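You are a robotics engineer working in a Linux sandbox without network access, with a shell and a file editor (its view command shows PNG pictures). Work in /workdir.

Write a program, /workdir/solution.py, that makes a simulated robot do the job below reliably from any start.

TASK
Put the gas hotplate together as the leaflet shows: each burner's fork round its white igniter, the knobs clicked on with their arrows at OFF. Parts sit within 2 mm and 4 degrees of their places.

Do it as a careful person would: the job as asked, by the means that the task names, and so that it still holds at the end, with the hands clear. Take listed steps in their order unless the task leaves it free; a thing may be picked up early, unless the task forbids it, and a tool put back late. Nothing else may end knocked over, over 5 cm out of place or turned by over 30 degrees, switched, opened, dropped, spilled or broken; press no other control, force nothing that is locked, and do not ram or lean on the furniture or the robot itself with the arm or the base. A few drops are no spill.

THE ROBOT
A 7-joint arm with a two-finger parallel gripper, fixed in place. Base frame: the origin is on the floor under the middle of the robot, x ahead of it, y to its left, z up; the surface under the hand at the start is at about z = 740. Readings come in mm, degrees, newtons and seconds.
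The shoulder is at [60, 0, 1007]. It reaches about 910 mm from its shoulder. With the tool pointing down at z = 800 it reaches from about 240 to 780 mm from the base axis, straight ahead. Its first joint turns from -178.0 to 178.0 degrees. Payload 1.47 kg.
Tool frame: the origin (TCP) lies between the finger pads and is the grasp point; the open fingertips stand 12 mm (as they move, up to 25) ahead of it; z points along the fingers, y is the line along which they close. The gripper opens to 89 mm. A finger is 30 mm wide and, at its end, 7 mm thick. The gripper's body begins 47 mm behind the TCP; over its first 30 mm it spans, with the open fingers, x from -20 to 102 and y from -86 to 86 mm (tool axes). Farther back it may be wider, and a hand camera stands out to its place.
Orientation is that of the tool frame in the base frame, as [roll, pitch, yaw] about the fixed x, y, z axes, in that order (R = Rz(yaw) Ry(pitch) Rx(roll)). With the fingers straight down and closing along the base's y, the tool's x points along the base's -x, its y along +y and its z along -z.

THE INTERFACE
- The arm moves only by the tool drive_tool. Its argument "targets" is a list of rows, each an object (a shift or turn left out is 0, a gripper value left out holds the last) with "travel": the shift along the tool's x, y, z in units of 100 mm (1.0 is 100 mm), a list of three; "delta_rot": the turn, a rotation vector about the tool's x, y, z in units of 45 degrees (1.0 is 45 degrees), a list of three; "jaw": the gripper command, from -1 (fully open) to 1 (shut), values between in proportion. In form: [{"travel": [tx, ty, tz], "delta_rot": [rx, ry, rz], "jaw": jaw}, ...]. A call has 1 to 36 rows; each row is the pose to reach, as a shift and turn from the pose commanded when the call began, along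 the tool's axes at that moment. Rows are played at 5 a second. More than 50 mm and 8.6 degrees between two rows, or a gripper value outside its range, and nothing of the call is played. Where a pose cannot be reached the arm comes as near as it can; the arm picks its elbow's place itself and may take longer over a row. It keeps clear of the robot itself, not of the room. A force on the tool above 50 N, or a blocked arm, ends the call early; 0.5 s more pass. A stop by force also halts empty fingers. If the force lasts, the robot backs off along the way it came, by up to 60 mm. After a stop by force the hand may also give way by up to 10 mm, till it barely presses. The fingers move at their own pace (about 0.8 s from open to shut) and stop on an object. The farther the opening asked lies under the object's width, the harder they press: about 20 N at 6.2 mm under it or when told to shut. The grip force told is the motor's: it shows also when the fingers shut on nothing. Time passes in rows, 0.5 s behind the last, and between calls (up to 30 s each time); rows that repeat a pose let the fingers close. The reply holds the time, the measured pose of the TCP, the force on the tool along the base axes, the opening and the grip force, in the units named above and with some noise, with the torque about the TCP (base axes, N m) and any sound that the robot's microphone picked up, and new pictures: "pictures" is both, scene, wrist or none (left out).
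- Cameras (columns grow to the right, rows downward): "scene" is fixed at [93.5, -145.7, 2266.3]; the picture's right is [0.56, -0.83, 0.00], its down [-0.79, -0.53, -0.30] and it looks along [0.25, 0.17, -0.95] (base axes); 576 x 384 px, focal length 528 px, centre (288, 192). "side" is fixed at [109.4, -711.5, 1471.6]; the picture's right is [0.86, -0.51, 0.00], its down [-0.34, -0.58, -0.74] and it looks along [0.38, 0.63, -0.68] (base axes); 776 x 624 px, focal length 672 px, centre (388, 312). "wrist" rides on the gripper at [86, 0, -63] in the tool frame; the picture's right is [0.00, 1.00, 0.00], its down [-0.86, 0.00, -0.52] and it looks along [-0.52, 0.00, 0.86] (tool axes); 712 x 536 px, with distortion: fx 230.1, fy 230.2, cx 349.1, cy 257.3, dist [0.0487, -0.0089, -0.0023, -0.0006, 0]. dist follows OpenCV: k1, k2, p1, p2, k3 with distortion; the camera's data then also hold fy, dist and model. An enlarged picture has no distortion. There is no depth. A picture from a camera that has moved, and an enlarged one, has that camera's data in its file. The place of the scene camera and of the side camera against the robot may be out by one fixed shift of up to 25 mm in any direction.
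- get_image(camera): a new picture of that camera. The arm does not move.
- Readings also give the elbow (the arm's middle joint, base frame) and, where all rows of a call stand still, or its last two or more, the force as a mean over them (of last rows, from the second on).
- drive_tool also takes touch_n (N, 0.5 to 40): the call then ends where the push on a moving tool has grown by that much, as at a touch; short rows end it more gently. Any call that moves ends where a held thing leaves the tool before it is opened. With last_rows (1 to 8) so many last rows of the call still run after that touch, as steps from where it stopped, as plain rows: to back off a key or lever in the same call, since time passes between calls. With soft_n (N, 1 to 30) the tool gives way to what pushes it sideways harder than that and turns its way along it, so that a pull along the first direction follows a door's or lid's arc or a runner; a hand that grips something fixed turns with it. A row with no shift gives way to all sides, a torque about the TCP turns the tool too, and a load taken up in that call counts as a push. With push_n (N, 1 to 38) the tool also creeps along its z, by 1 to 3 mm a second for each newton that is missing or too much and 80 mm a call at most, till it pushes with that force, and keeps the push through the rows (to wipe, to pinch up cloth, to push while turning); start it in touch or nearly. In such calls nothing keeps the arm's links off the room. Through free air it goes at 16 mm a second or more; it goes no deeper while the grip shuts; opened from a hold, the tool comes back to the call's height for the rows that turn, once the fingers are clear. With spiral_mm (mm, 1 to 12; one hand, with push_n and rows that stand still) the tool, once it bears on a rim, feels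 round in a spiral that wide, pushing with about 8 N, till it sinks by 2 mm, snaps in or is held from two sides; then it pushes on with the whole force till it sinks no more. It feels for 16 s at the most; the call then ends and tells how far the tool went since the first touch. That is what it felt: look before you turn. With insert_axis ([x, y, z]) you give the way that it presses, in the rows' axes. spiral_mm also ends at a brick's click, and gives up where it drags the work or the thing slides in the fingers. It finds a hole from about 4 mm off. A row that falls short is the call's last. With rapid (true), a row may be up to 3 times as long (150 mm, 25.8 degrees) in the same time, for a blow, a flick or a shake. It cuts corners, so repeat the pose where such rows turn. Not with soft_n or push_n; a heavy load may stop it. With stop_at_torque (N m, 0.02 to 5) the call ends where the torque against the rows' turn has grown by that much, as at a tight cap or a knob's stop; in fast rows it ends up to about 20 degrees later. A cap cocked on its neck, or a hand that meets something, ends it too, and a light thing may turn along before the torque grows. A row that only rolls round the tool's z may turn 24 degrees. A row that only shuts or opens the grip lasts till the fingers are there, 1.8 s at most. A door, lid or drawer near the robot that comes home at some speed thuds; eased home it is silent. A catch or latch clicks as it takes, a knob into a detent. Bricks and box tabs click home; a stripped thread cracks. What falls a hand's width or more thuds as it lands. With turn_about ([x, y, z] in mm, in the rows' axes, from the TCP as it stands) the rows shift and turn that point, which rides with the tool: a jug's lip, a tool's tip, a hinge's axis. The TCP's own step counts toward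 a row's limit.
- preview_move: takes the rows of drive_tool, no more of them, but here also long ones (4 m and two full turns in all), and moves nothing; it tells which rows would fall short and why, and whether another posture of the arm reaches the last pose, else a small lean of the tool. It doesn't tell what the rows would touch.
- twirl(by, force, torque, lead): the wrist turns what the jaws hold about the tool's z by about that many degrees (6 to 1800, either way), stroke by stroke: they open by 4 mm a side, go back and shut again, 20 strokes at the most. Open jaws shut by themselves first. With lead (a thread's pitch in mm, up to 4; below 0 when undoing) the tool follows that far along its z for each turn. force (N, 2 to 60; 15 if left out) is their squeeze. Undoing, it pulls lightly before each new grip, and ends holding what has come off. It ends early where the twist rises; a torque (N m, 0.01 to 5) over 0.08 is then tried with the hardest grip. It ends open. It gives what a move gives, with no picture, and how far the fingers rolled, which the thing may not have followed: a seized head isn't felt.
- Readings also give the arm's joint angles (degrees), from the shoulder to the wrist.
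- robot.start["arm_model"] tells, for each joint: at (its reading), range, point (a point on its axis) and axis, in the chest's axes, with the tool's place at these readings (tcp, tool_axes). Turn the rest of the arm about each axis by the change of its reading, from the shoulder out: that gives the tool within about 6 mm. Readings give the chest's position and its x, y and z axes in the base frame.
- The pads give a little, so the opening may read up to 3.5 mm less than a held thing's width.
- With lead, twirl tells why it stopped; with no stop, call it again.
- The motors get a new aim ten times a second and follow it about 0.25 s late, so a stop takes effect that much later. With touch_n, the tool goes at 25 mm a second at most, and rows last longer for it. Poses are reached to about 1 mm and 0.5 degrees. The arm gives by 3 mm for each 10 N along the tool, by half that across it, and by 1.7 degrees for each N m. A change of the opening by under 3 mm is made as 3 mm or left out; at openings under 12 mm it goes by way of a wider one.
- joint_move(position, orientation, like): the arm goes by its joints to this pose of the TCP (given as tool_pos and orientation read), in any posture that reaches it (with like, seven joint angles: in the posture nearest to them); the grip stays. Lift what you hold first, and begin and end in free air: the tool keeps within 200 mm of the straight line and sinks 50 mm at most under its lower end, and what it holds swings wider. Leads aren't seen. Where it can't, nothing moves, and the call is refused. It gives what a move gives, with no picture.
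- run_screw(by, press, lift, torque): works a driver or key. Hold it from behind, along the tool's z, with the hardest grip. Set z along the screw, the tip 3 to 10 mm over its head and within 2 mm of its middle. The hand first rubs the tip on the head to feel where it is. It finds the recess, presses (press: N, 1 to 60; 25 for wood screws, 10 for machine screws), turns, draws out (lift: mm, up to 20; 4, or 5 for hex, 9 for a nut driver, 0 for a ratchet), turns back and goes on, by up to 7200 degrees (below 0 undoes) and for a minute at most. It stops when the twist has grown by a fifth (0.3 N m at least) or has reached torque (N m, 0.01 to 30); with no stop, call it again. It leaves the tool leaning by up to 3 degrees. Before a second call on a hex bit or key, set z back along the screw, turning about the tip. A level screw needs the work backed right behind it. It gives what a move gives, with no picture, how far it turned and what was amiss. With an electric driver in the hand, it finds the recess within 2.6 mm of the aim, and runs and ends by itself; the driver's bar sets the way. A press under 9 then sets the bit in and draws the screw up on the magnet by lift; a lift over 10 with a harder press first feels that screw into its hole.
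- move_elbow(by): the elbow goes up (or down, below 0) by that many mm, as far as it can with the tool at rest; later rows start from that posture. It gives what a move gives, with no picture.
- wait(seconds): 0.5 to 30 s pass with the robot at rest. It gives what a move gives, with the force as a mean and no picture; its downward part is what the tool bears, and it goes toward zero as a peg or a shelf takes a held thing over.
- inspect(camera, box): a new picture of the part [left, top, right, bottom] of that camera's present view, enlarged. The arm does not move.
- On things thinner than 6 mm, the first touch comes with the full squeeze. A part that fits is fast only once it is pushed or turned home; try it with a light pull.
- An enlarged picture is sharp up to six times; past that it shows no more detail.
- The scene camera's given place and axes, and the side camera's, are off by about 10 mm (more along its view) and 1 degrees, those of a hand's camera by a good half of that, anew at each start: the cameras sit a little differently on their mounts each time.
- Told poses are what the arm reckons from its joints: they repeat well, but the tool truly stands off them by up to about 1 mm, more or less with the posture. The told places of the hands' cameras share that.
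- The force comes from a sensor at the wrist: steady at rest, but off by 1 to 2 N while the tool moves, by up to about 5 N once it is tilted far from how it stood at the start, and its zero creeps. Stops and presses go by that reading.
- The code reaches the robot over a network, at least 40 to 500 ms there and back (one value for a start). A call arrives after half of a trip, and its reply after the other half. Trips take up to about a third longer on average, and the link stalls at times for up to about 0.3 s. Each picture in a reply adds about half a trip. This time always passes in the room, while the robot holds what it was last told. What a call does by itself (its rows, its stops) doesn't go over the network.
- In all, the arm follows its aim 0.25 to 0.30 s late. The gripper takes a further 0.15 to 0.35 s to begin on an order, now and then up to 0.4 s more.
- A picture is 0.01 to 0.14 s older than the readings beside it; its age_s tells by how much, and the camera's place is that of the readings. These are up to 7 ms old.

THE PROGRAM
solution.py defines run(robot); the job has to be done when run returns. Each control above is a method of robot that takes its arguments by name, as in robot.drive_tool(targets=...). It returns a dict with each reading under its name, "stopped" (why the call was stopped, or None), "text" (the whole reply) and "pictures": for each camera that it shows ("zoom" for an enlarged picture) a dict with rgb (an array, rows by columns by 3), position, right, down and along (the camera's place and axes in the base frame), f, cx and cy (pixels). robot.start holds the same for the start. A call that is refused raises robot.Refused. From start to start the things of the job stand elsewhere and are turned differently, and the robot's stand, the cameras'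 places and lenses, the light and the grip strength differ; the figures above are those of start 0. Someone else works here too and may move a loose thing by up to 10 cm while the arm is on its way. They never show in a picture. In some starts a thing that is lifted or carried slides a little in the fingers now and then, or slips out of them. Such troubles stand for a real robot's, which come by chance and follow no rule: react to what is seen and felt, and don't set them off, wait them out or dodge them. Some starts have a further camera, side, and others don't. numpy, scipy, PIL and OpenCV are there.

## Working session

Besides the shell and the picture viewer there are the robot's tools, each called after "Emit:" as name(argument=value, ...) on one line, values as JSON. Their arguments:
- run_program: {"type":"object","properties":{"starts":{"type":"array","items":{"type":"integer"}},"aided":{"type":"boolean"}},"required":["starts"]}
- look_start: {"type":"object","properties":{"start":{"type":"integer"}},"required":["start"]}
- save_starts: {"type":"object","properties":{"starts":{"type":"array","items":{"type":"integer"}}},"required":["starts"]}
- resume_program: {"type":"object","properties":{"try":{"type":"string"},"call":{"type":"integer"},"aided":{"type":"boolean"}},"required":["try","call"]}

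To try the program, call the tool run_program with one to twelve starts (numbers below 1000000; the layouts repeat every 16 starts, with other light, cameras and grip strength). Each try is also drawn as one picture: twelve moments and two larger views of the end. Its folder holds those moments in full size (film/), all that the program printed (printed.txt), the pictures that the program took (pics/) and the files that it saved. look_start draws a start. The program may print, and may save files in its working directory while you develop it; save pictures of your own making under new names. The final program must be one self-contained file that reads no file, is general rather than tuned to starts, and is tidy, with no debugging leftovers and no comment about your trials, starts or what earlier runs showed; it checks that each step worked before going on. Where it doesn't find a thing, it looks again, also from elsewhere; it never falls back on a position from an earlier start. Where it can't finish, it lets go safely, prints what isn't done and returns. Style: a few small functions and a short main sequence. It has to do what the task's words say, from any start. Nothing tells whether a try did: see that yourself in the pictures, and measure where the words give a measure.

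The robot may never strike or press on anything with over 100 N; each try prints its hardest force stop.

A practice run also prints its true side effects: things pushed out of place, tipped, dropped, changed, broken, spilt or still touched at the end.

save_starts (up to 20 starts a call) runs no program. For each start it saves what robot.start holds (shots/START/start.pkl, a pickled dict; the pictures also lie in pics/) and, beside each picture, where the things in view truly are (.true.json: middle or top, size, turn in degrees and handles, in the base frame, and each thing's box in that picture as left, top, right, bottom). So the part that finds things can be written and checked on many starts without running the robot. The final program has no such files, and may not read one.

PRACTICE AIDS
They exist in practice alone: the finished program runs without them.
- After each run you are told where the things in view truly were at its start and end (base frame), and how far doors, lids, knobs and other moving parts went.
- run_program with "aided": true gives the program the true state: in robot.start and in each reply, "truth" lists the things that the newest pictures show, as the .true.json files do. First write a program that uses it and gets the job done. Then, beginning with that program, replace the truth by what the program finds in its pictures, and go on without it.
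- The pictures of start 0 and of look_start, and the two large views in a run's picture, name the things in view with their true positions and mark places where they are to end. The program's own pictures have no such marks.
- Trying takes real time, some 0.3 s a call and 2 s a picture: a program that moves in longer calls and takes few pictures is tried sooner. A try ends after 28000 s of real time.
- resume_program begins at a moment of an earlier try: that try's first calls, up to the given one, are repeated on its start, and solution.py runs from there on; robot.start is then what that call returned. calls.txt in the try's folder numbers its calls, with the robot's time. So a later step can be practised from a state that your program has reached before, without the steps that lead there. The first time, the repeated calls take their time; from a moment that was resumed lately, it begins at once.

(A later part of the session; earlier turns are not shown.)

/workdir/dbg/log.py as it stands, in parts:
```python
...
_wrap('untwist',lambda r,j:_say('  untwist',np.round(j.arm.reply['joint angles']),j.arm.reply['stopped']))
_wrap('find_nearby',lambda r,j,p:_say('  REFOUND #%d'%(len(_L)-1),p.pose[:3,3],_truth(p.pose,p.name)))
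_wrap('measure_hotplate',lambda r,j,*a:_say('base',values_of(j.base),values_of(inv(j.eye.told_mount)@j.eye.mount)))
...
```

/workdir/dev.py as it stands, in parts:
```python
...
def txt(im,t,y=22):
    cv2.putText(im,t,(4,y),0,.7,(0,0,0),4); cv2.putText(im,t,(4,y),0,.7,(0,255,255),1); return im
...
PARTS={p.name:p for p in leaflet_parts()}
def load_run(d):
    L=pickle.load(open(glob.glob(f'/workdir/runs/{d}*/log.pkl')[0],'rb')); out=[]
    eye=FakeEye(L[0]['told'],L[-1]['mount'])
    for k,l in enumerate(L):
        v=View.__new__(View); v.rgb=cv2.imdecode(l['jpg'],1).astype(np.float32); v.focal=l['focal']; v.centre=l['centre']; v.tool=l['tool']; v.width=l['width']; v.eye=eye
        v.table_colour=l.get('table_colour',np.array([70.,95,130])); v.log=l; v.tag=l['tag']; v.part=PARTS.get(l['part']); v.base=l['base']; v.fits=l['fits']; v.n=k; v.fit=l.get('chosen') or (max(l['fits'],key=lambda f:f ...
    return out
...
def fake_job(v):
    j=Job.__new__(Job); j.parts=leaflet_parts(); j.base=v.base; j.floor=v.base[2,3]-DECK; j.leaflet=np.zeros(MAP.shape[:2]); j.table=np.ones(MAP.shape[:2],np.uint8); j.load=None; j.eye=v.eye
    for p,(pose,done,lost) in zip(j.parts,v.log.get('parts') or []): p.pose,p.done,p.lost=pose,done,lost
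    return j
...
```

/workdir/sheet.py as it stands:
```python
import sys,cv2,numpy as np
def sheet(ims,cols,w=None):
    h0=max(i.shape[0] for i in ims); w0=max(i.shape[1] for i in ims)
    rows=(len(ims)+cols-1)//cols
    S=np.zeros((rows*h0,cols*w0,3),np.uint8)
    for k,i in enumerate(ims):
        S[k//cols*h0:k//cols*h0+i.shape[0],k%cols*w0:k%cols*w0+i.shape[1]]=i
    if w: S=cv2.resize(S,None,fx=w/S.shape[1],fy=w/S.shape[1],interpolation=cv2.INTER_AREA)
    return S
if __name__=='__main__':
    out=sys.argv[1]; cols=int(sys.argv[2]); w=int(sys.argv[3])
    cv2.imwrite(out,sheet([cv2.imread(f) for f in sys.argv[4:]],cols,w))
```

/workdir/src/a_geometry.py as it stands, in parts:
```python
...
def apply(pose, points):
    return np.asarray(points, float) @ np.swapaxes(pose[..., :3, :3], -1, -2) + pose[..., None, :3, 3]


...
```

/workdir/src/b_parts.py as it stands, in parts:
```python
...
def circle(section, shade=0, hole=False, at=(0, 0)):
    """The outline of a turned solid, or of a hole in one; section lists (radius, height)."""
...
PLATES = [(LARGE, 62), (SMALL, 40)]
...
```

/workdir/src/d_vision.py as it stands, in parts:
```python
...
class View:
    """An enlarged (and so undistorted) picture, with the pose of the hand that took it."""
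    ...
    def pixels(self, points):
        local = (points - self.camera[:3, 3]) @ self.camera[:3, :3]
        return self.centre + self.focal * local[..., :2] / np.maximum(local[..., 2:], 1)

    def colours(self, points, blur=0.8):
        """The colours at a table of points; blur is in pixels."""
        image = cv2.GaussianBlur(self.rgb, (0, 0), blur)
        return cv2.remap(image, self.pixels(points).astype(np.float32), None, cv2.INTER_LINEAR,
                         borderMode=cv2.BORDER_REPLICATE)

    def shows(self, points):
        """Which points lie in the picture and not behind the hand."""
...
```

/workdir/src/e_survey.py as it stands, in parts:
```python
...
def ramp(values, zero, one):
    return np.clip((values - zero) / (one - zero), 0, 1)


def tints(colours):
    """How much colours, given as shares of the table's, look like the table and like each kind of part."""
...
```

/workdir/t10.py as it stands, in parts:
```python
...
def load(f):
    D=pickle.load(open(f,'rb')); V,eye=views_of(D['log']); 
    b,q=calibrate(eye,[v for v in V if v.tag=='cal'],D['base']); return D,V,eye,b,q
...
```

View /workdir/v/a.png

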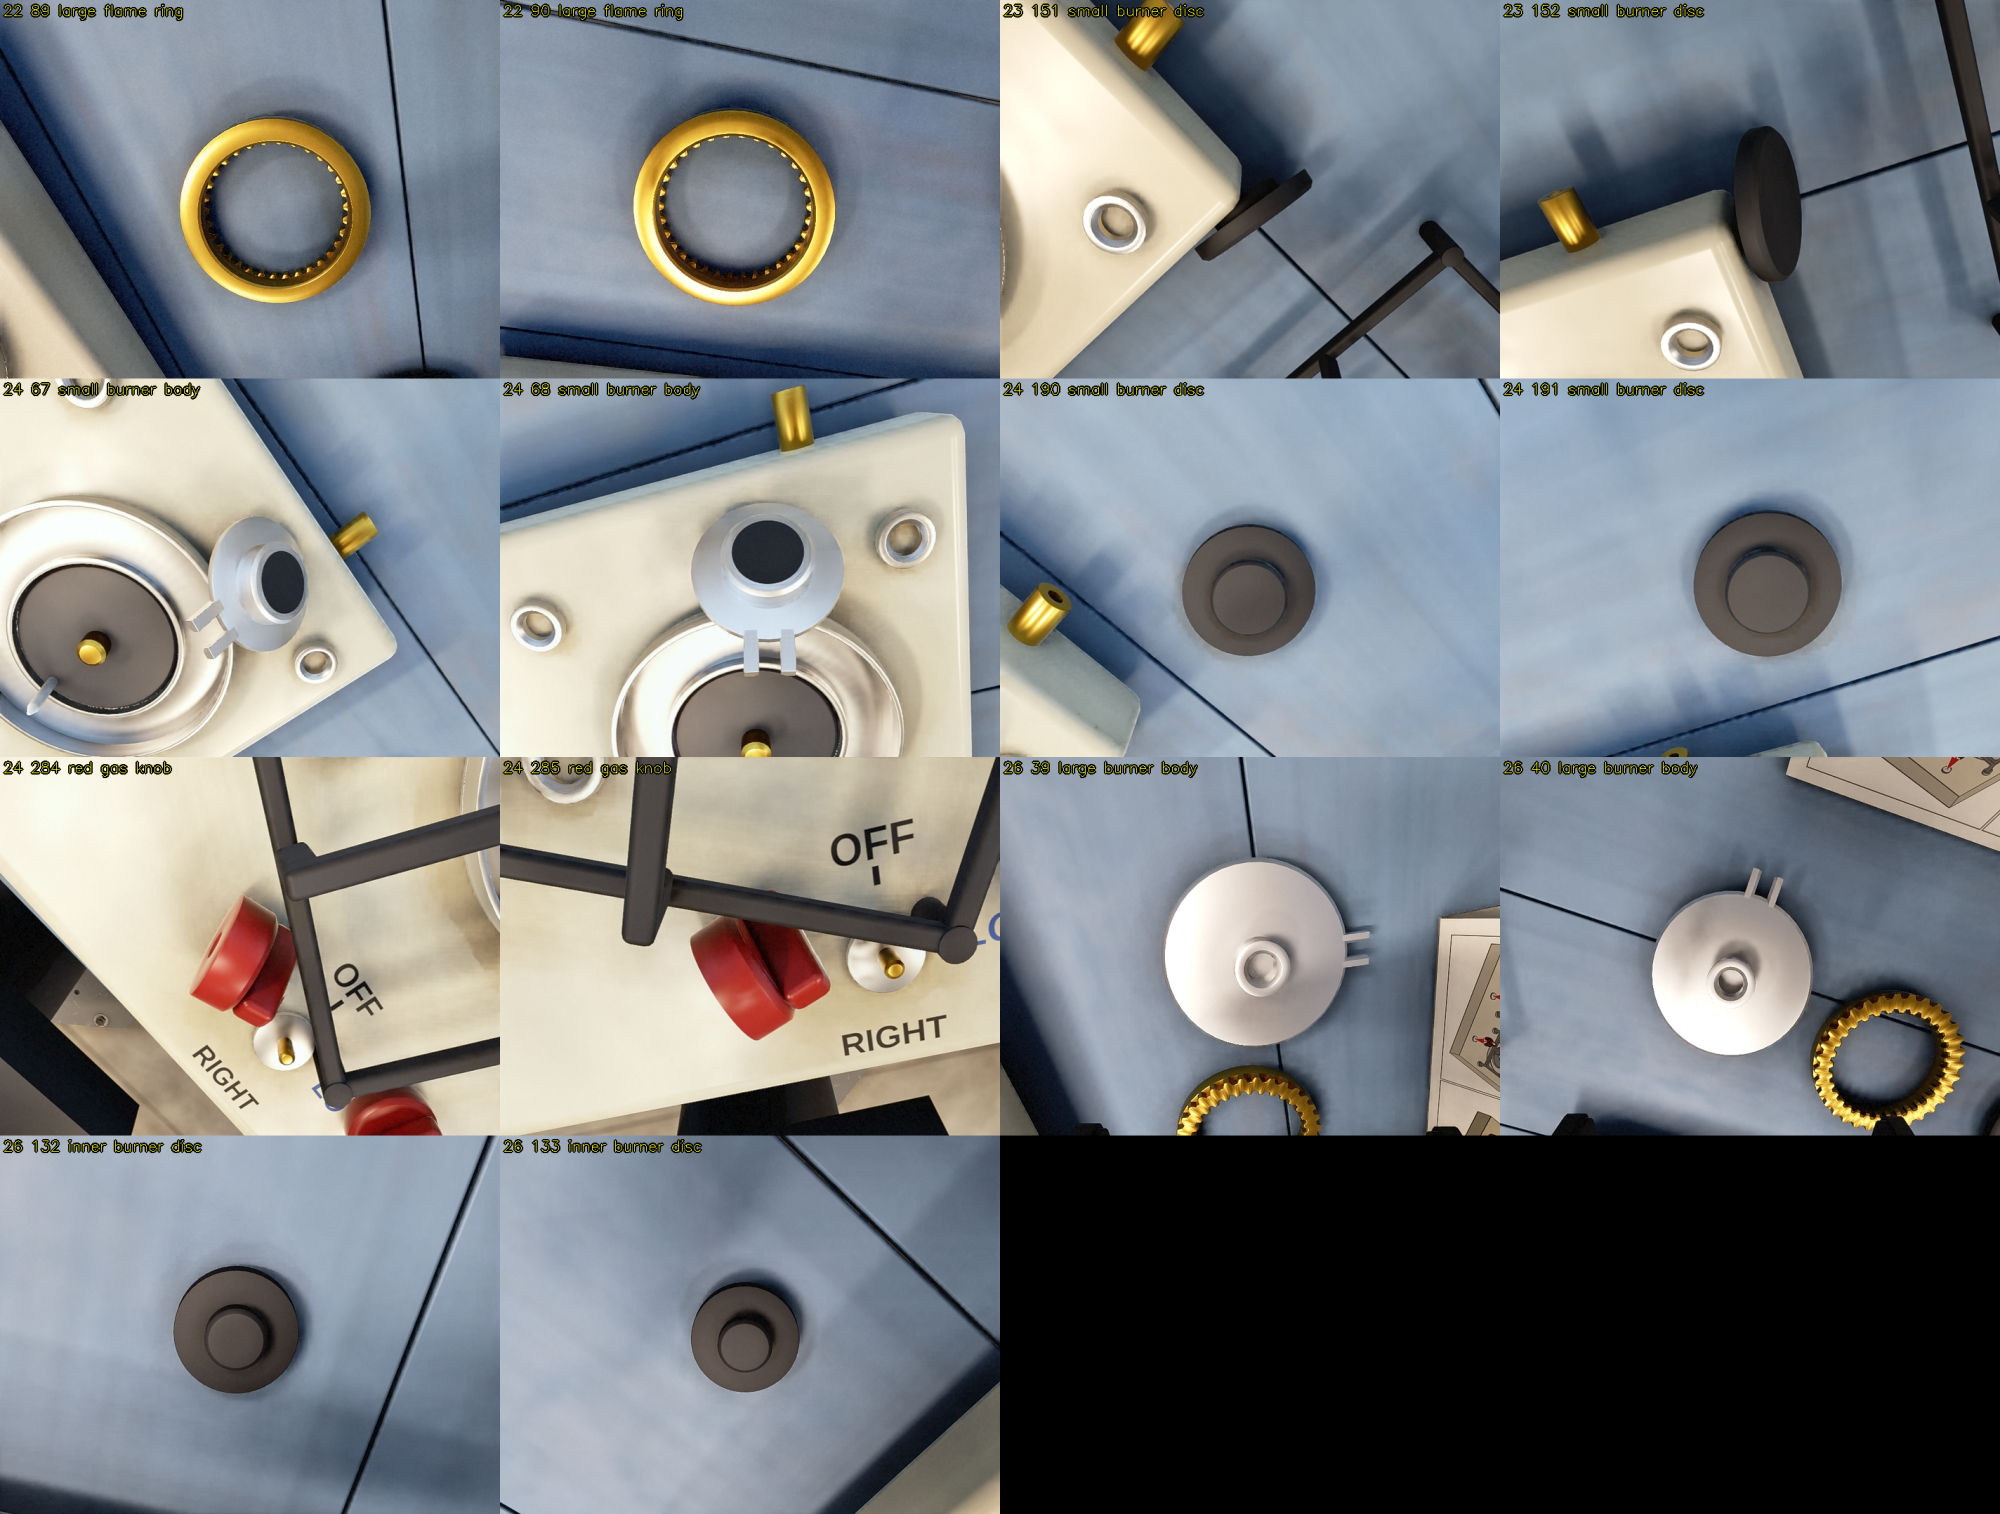

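```bash
cd /workdir && f(){ sed -e 's/ J \[[^]]*\]//' -e 's/  */ /g' -e "s/'//g" -e 's/ t [0-9.]*$//' | grep -v "travel .* 89 ok" | cut -c1-190; }; grep "^base" runs/016*/log.txt; for s in 22 24; do grep -B5 "did not close" runs/016_start$s/log.txt | f; done; echo; grep -B3 -A0 "held thing left the tool ." runs/016*/log.txt | sed 's/runs.016_start//; s/.log.txt//' | f
```

```text
runs/016_start22/log.txt:base [449.1 132.9 800.6  -0.   -0.  -88.4] [ 8.4 -0.3 -8.7 -0.3 -0.2  0.3]
runs/016_start23/log.txt:base [472.8 180.3 800.   -0.1  -0.  -89.9] [ 1.8 -3.6  0.9 -0.3  0.   0. ]
runs/016_start24/log.txt:base [452.1 131.6 801.5   0.    0.  -92.1] [-4.  -0.4  4.8  0.5 -0.7  0.1]
runs/016_start26/log.txt:base [472.9 180.4 800.6   0.    0.  -89.9] [-0.3  1.5  1.8  0.8 -0.5 -0.4]
 . travel 15 30 ok [718.9, 204.7, 849.4] e [0. 0.1 0.8] F [-0.4, 0.4, 0.1] w 30.0 G 0.0
 fit measure #32 q0.92 s3 d[ 0.1 -0.4 -0. 0. -0. -0. ] ERR [0.2 0. 0.6] tilt 0/0 yaw 0.4 [718.9 205.1 741. ]
 . pick_up 2 None ok [719.0, 205.1, 813.5] e [-0.2 0.2 0.9] F [-0.3, 0.2, 0.1] w 30.0 G 0.0
 . pick_up 9 {touch_n: 5} None ok [718.8, 205.2, 788.9] e [-0.4 0.3 0.3] F [-0.4, 0.3, 0.1] w 30.0 G 0.2
 . pick_up 3 0 ok [718.8, 205.1, 788.8] e [-0.3 0.1 0.2] F [-0.3, 0.4, 0.1] w 0.0 G 22.2
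!! pick_up the fingers did not close on the large burner body
 . travel 14 15 ok [361.3, 423.3, 829.6] e [-0.1 -0.2 -0.3] F [0.2, 0.0, 0.7] w 15.2 G 0.0
 fit measure #26 q0.53 s3 d[-0.2 -0.1 -0.4 0. 0. -0. ] ERR [-0.1 -0.7 1.6] tilt 1/0 [429. 366.3 741.6]
 . pick_up 2 None ok [361.9, 423.1, 793.0] e [ 0.3 0.1 -0.4] F [0.3, 0.2, 0.4] w 15.2 G 0.1
 . pick_up 8 {touch_n: 5} None ok [362.0, 423.1, 769.0] e [ 0.2 0.3 -0.4] F [0.2, 0.0, 0.8] w 15.2 G 0.0
 . pick_up 3 0 ok [362.1, 423.2, 769.1] e [ 0.2 0.3 -0.2] F [0.7, 0.1, 1.0] w 1.5 G 21.2
!! pick_up the fingers did not close on the large drip ring
--
 . travel 14 15 ok [360.8, 423.9, 829.6] e [0. 0. 0.] F [0.4, 0.2, 0.5] w 14.8 G 0.0
 fit measure #33 q0.48 s3 d[ 0.1 -0.3 -0.4 0. 0. -0. ] ERR [-0.1 -1.7 1.8] tilt 1/0 [429. 366.2 741.8]
 . pick_up 2 None ok [361.4, 423.2, 792.8] e [ 0. 0.1 -0.4] F [0.3, -0.1, 0.6] w 14.8 G 0.1
 . pick_up 8 {touch_n: 5} None ok [361.0, 423.3, 768.9] e [-0.7 0.4 -0.3] F [0.0, 0.0, 0.6] w 14.8 G 0.1
 . pick_up 3 0 ok [362.0, 423.0, 768.8] e [ 0.5 0. -0.3] F [0.0, 0.4, 1.0] w 1.5 G 20.2
!! pick_up the fingers did not close on the large drip ring
--
 . travel 7 45 ok [680.7, -213.0, 846.2] e [-0.4 0.3 -0. ] F [0.3, 0.4, 0.7] w 45.2 G 0.1
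 fit measure #53 q0.93 s3 d[-0.1 -0.3 0.2 -0. 0. -0. ] ERR [-1.7 -0.7 1.5] tilt 0/0 yaw -0.5 [ 680.9 -213.1 742. ]
 . pick_up 2 None ok [681.3, -213.1, 810.0] e [ 0.4 0. -0.4] F [0.7, 0.2, 1.2] w 45.2 G 0.1
 . pick_up 8 {touch_n: 5} None ok [680.7, -213.2, 786.4] e [-0.2 -0.1 -0. ] F [0.5, 0.3, 1.0] w 45.2 G 0.1
 . pick_up 3 0 ok [680.6, -213.1, 786.5] e [-0.2 0.1 0.1] F [0.3, 0.2, 0.9] w 0.0 G 19.4
!! pick_up the fingers did not close on the small burner body

22- . pick_up 2 None ok [405.8, 425.8, 792.4] e [-0.6 -0.2 -0.7] F [0.5, -0.1, -0.3] w 48.5 G 0.1
22- . pick_up 8 {touch_n: 5} None ok [405.5, 426.6, 769.0] e [-0.5 0.3 -0.1] F [0.1, -0.1, -0.4] w 48.1 G 0.1
22- . pick_up 3 0 ok [405.6, 426.4, 769.2] e [-0.3 -0. 0.2] F [0.4, -0.2, -0.2] w 35.9 G 26.8
22: . travel 17 None NO [413.7, 367.9, 798.3] e [-35.1 234.7 -94.7] F [-0.1, 0.0, -0.4] w 16.6 G 2.2 @ 5: the held thing left the tool
--
24- . pick_up 2 None ok [548.9, 153.4, 856.5] e [-0. 0.3 -0.1] F [0.6, 0.8, 0.5] w 26.0 G 0.1
24- . pick_up 8 {touch_n: 5} None ok [548.9, 154.1, 832.4] e [ 0.1 0.4 -0.2] F [0.6, 0.6, 0.4] w 26.0 G 0.0
24- . pick_up 3 0 ok [548.8, 154.3, 832.2] e [-0. 0.5 -0.4] F [0.9, 1.6, 0.3] w 12.8 G 24.0
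24: . travel 11 None NO [545.3, 154.0, 879.6] e [112.6 -14.7 -13.5] F [0.3, 0.4, 0.8] w 0.0 G 18.5 @ 4: the held thing left the tool
--
24- . pick_up 2 None ok [444.2, -103.8, 858.3] e [0.3 0.1 0.5] F [0.3, 0.7, 0.9] w 64.5 G 0.0
24- . pick_up 9 {touch_n: 5} None ok [444.2, -103.7, 833.8] e [ 0.2 -0.2 -0. ] F [0.6, 0.9, 0.7] w 64.5 G 0.1
24- . pick_up 3 0 ok [444.3, -103.7, 833.9] e [ 0.3 -0.1 0.1] F [0.3, 0.7, 0.7] w 54.0 G 24.1
24: . travel 8 None NO [443.7, -103.7, 904.5] e [-0.3 -0.3 22.9] F [0.4, 0.3, 0.8] w 13.5 G 2.5 @ 5: the held thing left the tool
--
24- . pick_up 2 None ok [490.2, -129.2, 907.5] e [ 0.4 0.2 -0.1] F [0.7, 1.9, 1.0] w 18.8 G 0.1
24- . pick_up 8 {touch_n: 5} None ok [489.5, -129.0, 883.7] e [-0.3 0.3 0.1] F [0.2, 2.1, 1.0] w 18.8 G 0.0
24- . pick_up 3 0 ok [489.5, -129.0, 883.7] e [-0.3 0.3 0.1] F [0.3, 1.7, 1.0] w 6.8 G 23.8
24: . set_down 7 None NO [489.9, -129.3, 922.0] e [ 0.2 -0.1 -21.6] F [0.6, 1.7, 0.7] w 0.0 G 20.0 @ 5: the held thing left the tool
```

```bash
cd /workdir && cat > mkcases.py <<'E'
from dev import *
import sys
cases=[]
for d in sorted(sum([glob.glob(f'runs/{r}_*') for r in sys.argv[1:]],[])):
    run=d[5:]; V=load_run(run); seen=[]
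    k=0
    while k<len(V):
        v=V[k]
        if v.tag=='find_nearby' and k+2<len(V) and V[k+2].tag=='find_nearby':
            wide=V[k:k+3]; close=[w for w in V[k+3:k+6] if w.tag=='find_nearby']; k+=3+len(close)
            j=fake_job(v); part=j.parts[v.log['index']]
            T=[t for w in wide for t in w.log['truth'] or [] if t['name']==part.name]
            if 'knob' in part.name: T=[t for t in T if all(o is part or o.name!=part.name or o.pose is None or norm(o.pose[:2,3]-t['centre'][:2])>12 for o in j.parts)]
            t=T[0] if T else None
            if t is None: print(run,v.n,part.name,'not in view'); continue
            if any(n==part.name and norm(np.subtract(c,t['centre']))<3 for n,c in seen): continue
            seen.append((part.name,t['centre']))
            flip=[w for w in V[k:k+22] if w.tag=='flipped' and w.part.name==part.name][:3]
            if flip: close=flip
            ok=len(close)==3 and all(np.all(abs(w.pixels(np.array([t['centre']]))[0]-(356,268))<(200,170)) for w in close)
            cases.append(dict(run=run,wide=[w.n for w in wide],close=[w.n for w in close] if ok else None,truth=t))
        else: k+=1
pickle.dump(cases,open('cases.pkl','wb')); print(len(cases),sum(c['close'] is not None for c in cases))
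E
python mkcases.py 016; cat > t15.py <<'E'
from dev import *
C=pickle.load(open('cases.pkl','rb')); R={}; ims=[]
for k,c in enumerate(C):
    if c['close'] is not None: continue
    V=R.setdefault(c['run'],None) or load_run(c['run']); R[c['run']]=V
    v=V[c['wide'][1]]; im=np.ascontiguousarray((255*(v.rgb[...,::-1]/255)**.8).astype(np.uint8))
    u=v.pixels(np.array([c['truth']['centre']]))[0]; cv2.circle(im,tuple(u.astype(int).tolist()),5,(0,255,0),2)
    ims.append(txt(im,'%d %s %s t%d'%(k,c['run'][-2:],c['truth']['name'],c['truth']['tilt'])))
print(len(ims)); cv2.imwrite('v/a.png',sheet(ims[:20],4,2000))
E
python t15.py
```

```text
016_start22 93 small flame ring not in view
70 54bash:  3737 Killed                     python t15.py
```

View /workdir/v/a.png

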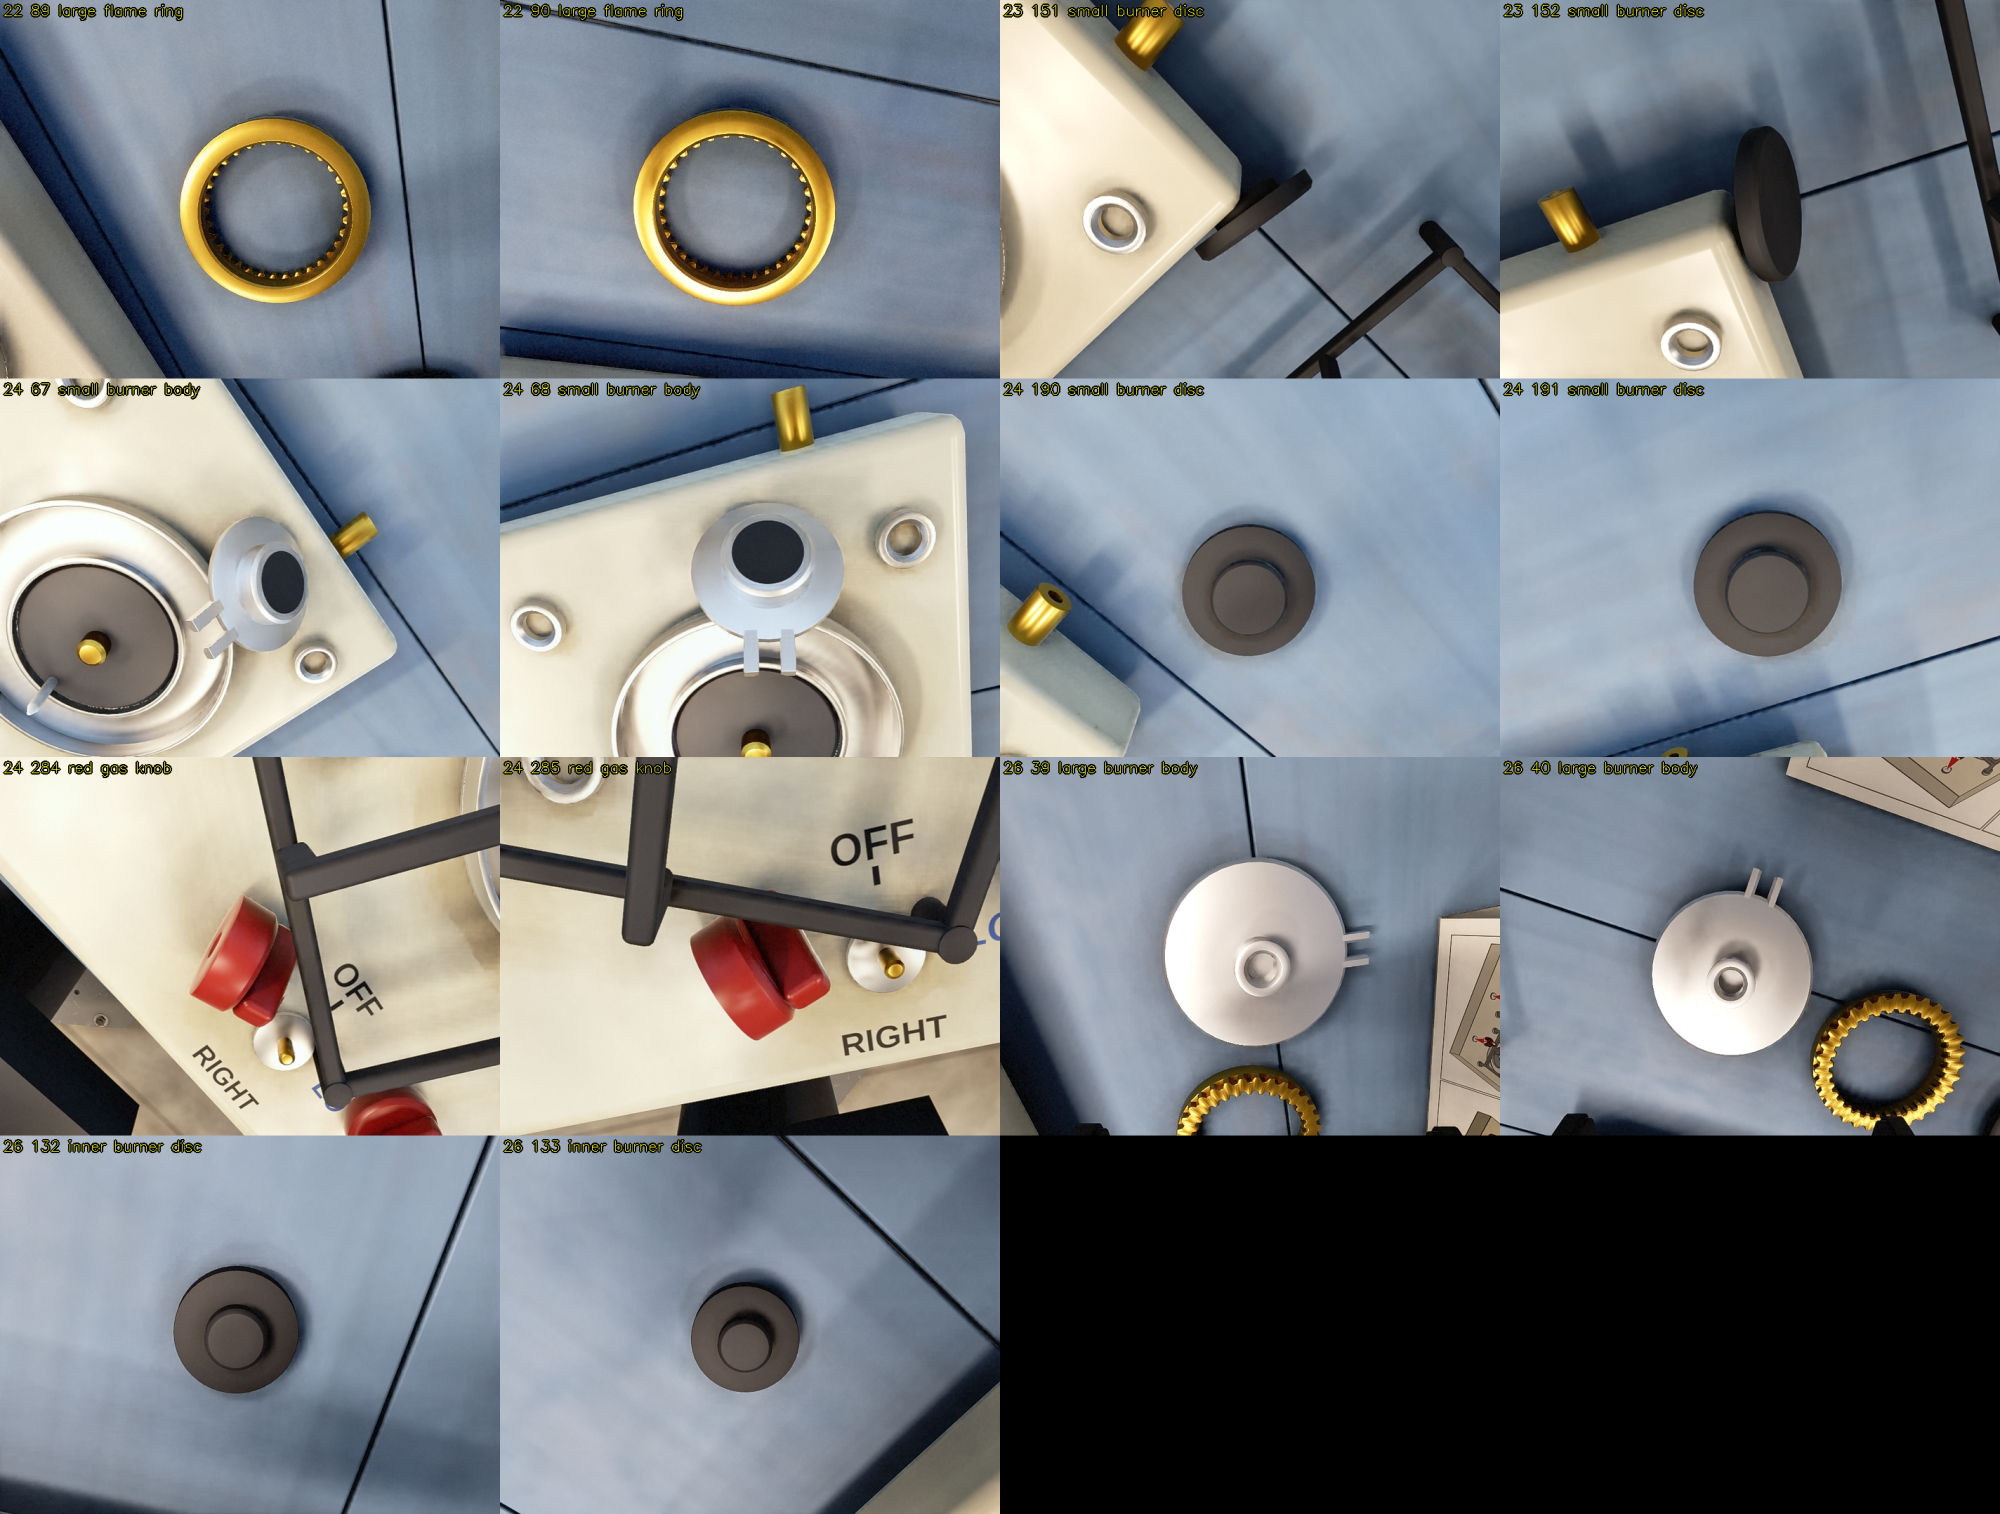

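```bash
cd /workdir && python - <<'E'
s=open('dev.py').read()
s=s.replace("def load_run(d):","class LazyView(View):\n    @property\n    def rgb(s):\n        if s.key not in _cache:\n            if len(_cache)>16: _cache.pop(next(iter(_cache)))\n            _cache[s.key]=cv2.imdecode(s.log['jpg'],1).astype(np.float32)\n        return _cache[s.key]\n_cache={}\nimport functools\n@functools.lru_cache(2)\ndef load_run(d):")
s=s.replace("v=View.__new__(View); v.rgb=cv2.imdecode(l['jpg'],1).astype(np.float32);","v=LazyView.__new__(LazyView); v.key=(d,k);")
open('dev.py','w').write(s)
E
free -m | head -2; sed -i "s/V=R.setdefault.*/V=load_run(c['run'])/" t15.py; python t15.py
```

```text
               total        used        free      shared  buff/cache   available
Mem:            3984         301        3770          13          73        3683
16
```

View /workdir/v/a.png

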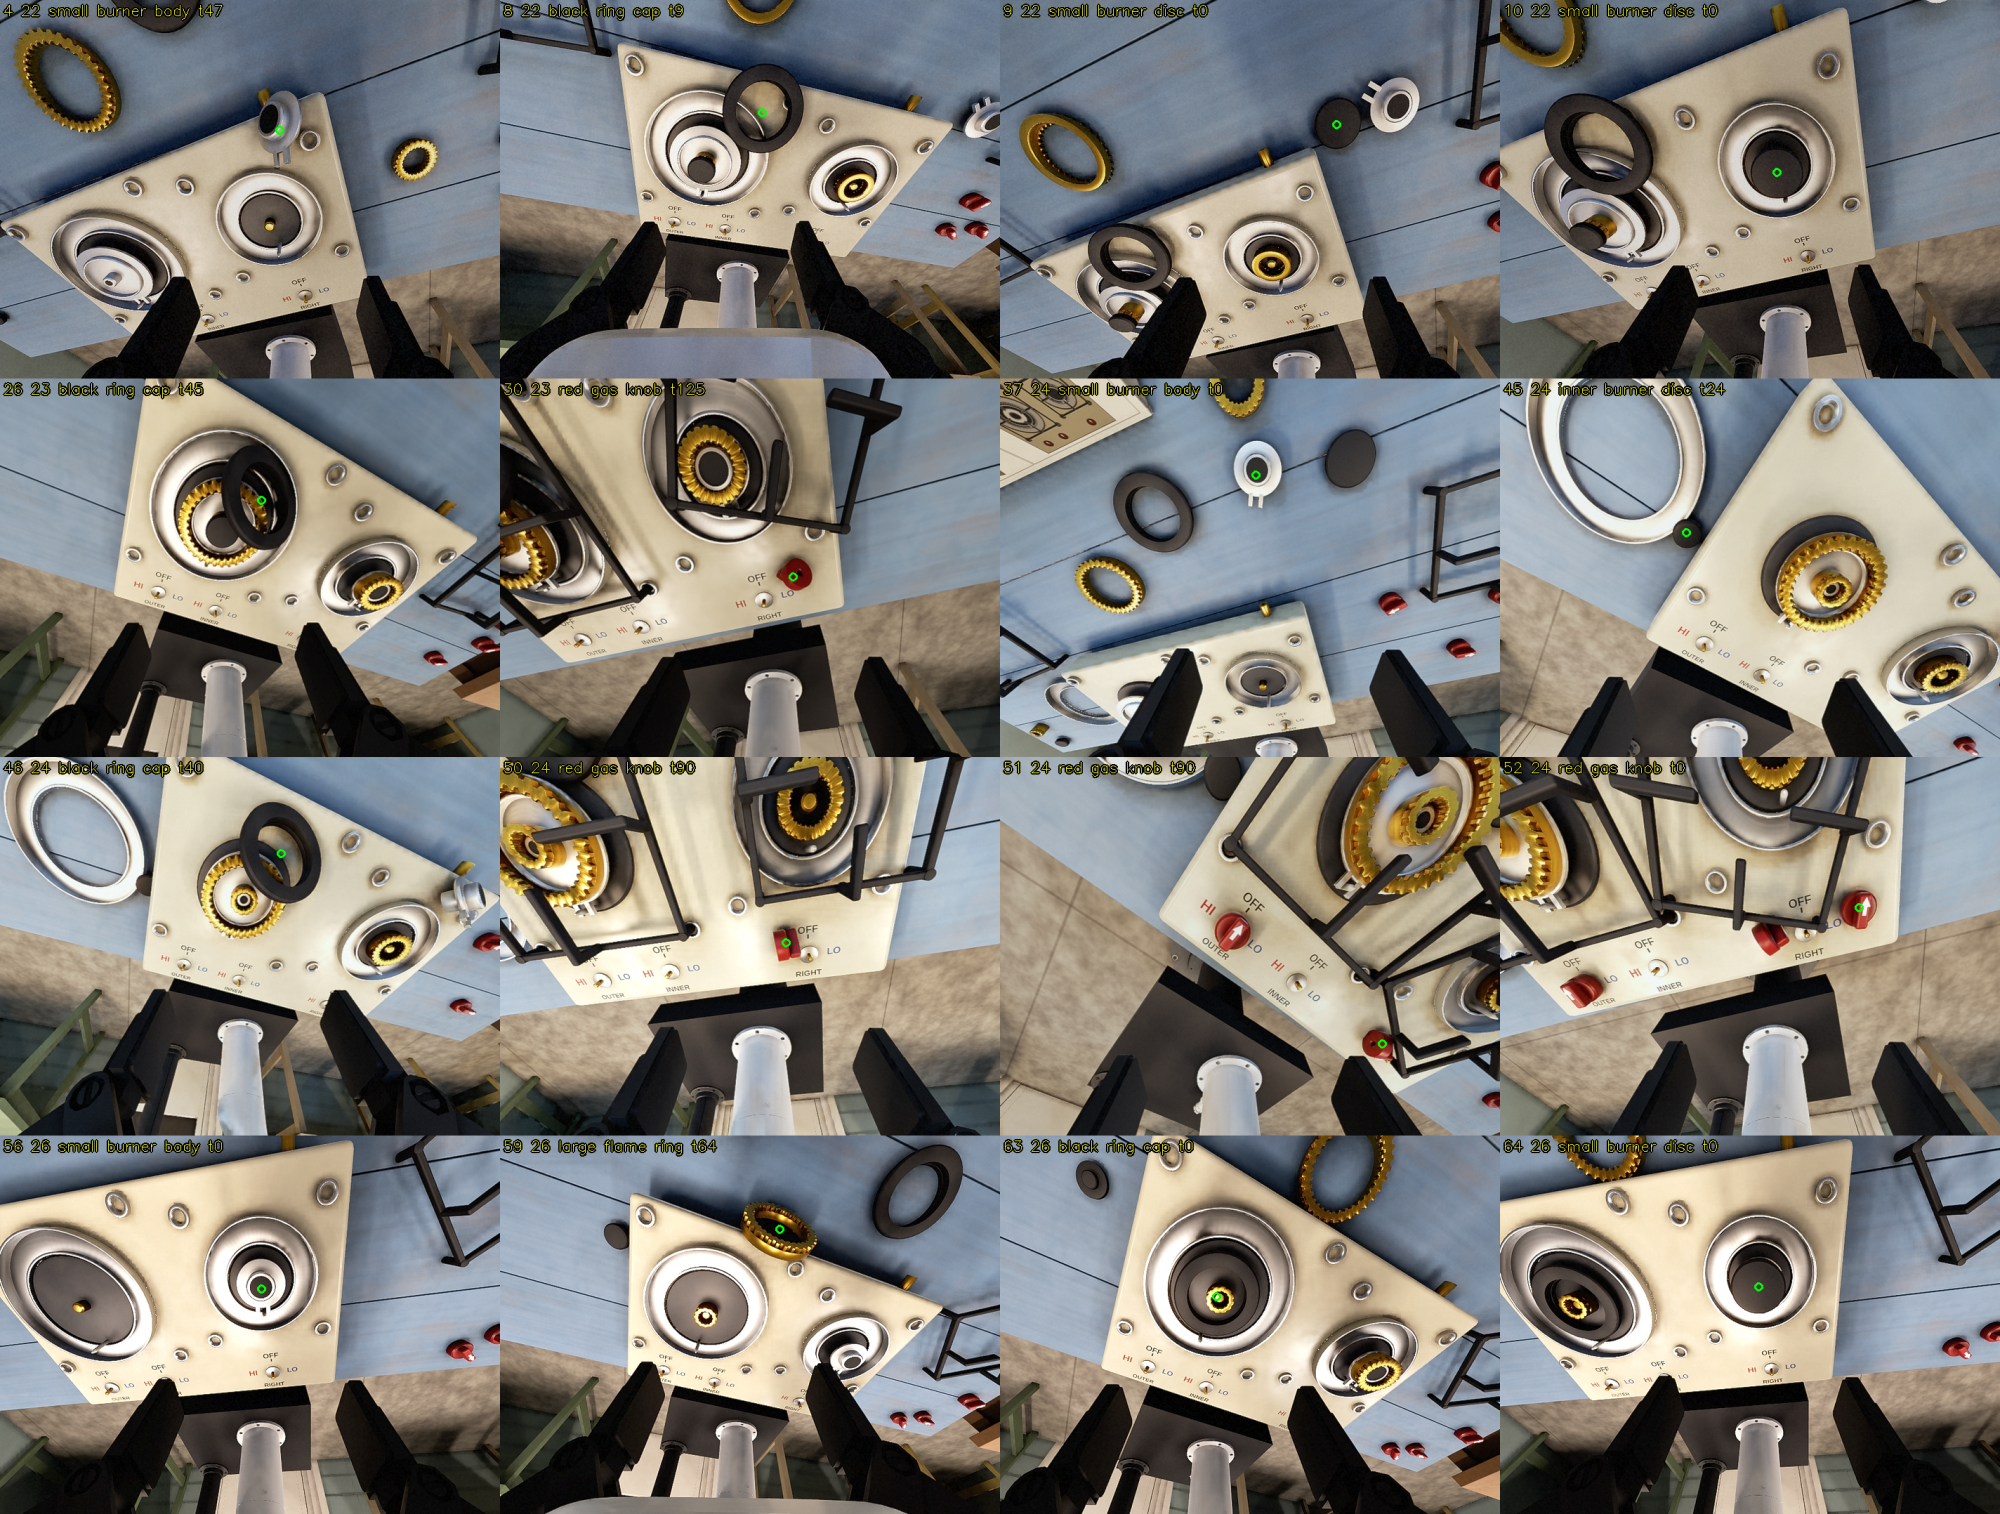

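```bash
cd /workdir && cat > t16.py <<'E'
from dev import *
C=pickle.load(open('cases.pkl','rb')); ims=[]
for k in (4,18,20,38,56,46,8,64):
    c=C[k]; V=load_run(c['run']); v=V[c['wide'][0]]
    col=cv2.GaussianBlur(v.rgb,(0,0),1)/v.table_colour
    g=np.array([(x,y,0) for x in range(-110,335,10) for y in range(-185,110,10)]); g=g[np.min([norm(g[:,:2]-a,axis=1)-r-30 for a,r in PLATES],axis=0)>0]
    P=apply(v.base,g)[None]; d=np.median((v.colours(P)/v.table_colour)[v.shows(P)],axis=0)
    n=col/d; y=(n[...,2]-n[...,1])/(n[...,2]+n[...,1]+.05)
    T=tints(col); print(k,v.table_colour,d)
    a=np.uint8(v.rgb[...,::-1]); 
    b=np.uint8(255*np.dstack([T['white']*ramp(y,0.015,0.04),T['black'],T['brass']+T['red']]).clip(0,1))
    ims+=[a,b]
cv2.imwrite('v/a.png',sheet(ims,4,2000))
E
python t16.py
```

```text
4 [ 87. 102. 123.] [2.39 1.84 1.26]
18 [ 83.  98. 112.] [2.52 1.97 1.43]
20 [ 82.  97. 112.] [2.32 1.81 1.29]
38 [104. 127. 149.] [2.02 1.58 1.18]
56 [ 85.  99. 117.] [2.64 2.08 1.46]
46 [112. 134. 155.] [1.98 1.59 1.2 ]
8 [ 90. 105. 124.] [2.34 1.83 1.3 ]
64 [ 95. 109. 127.] [2.39 1.91 1.36]
```

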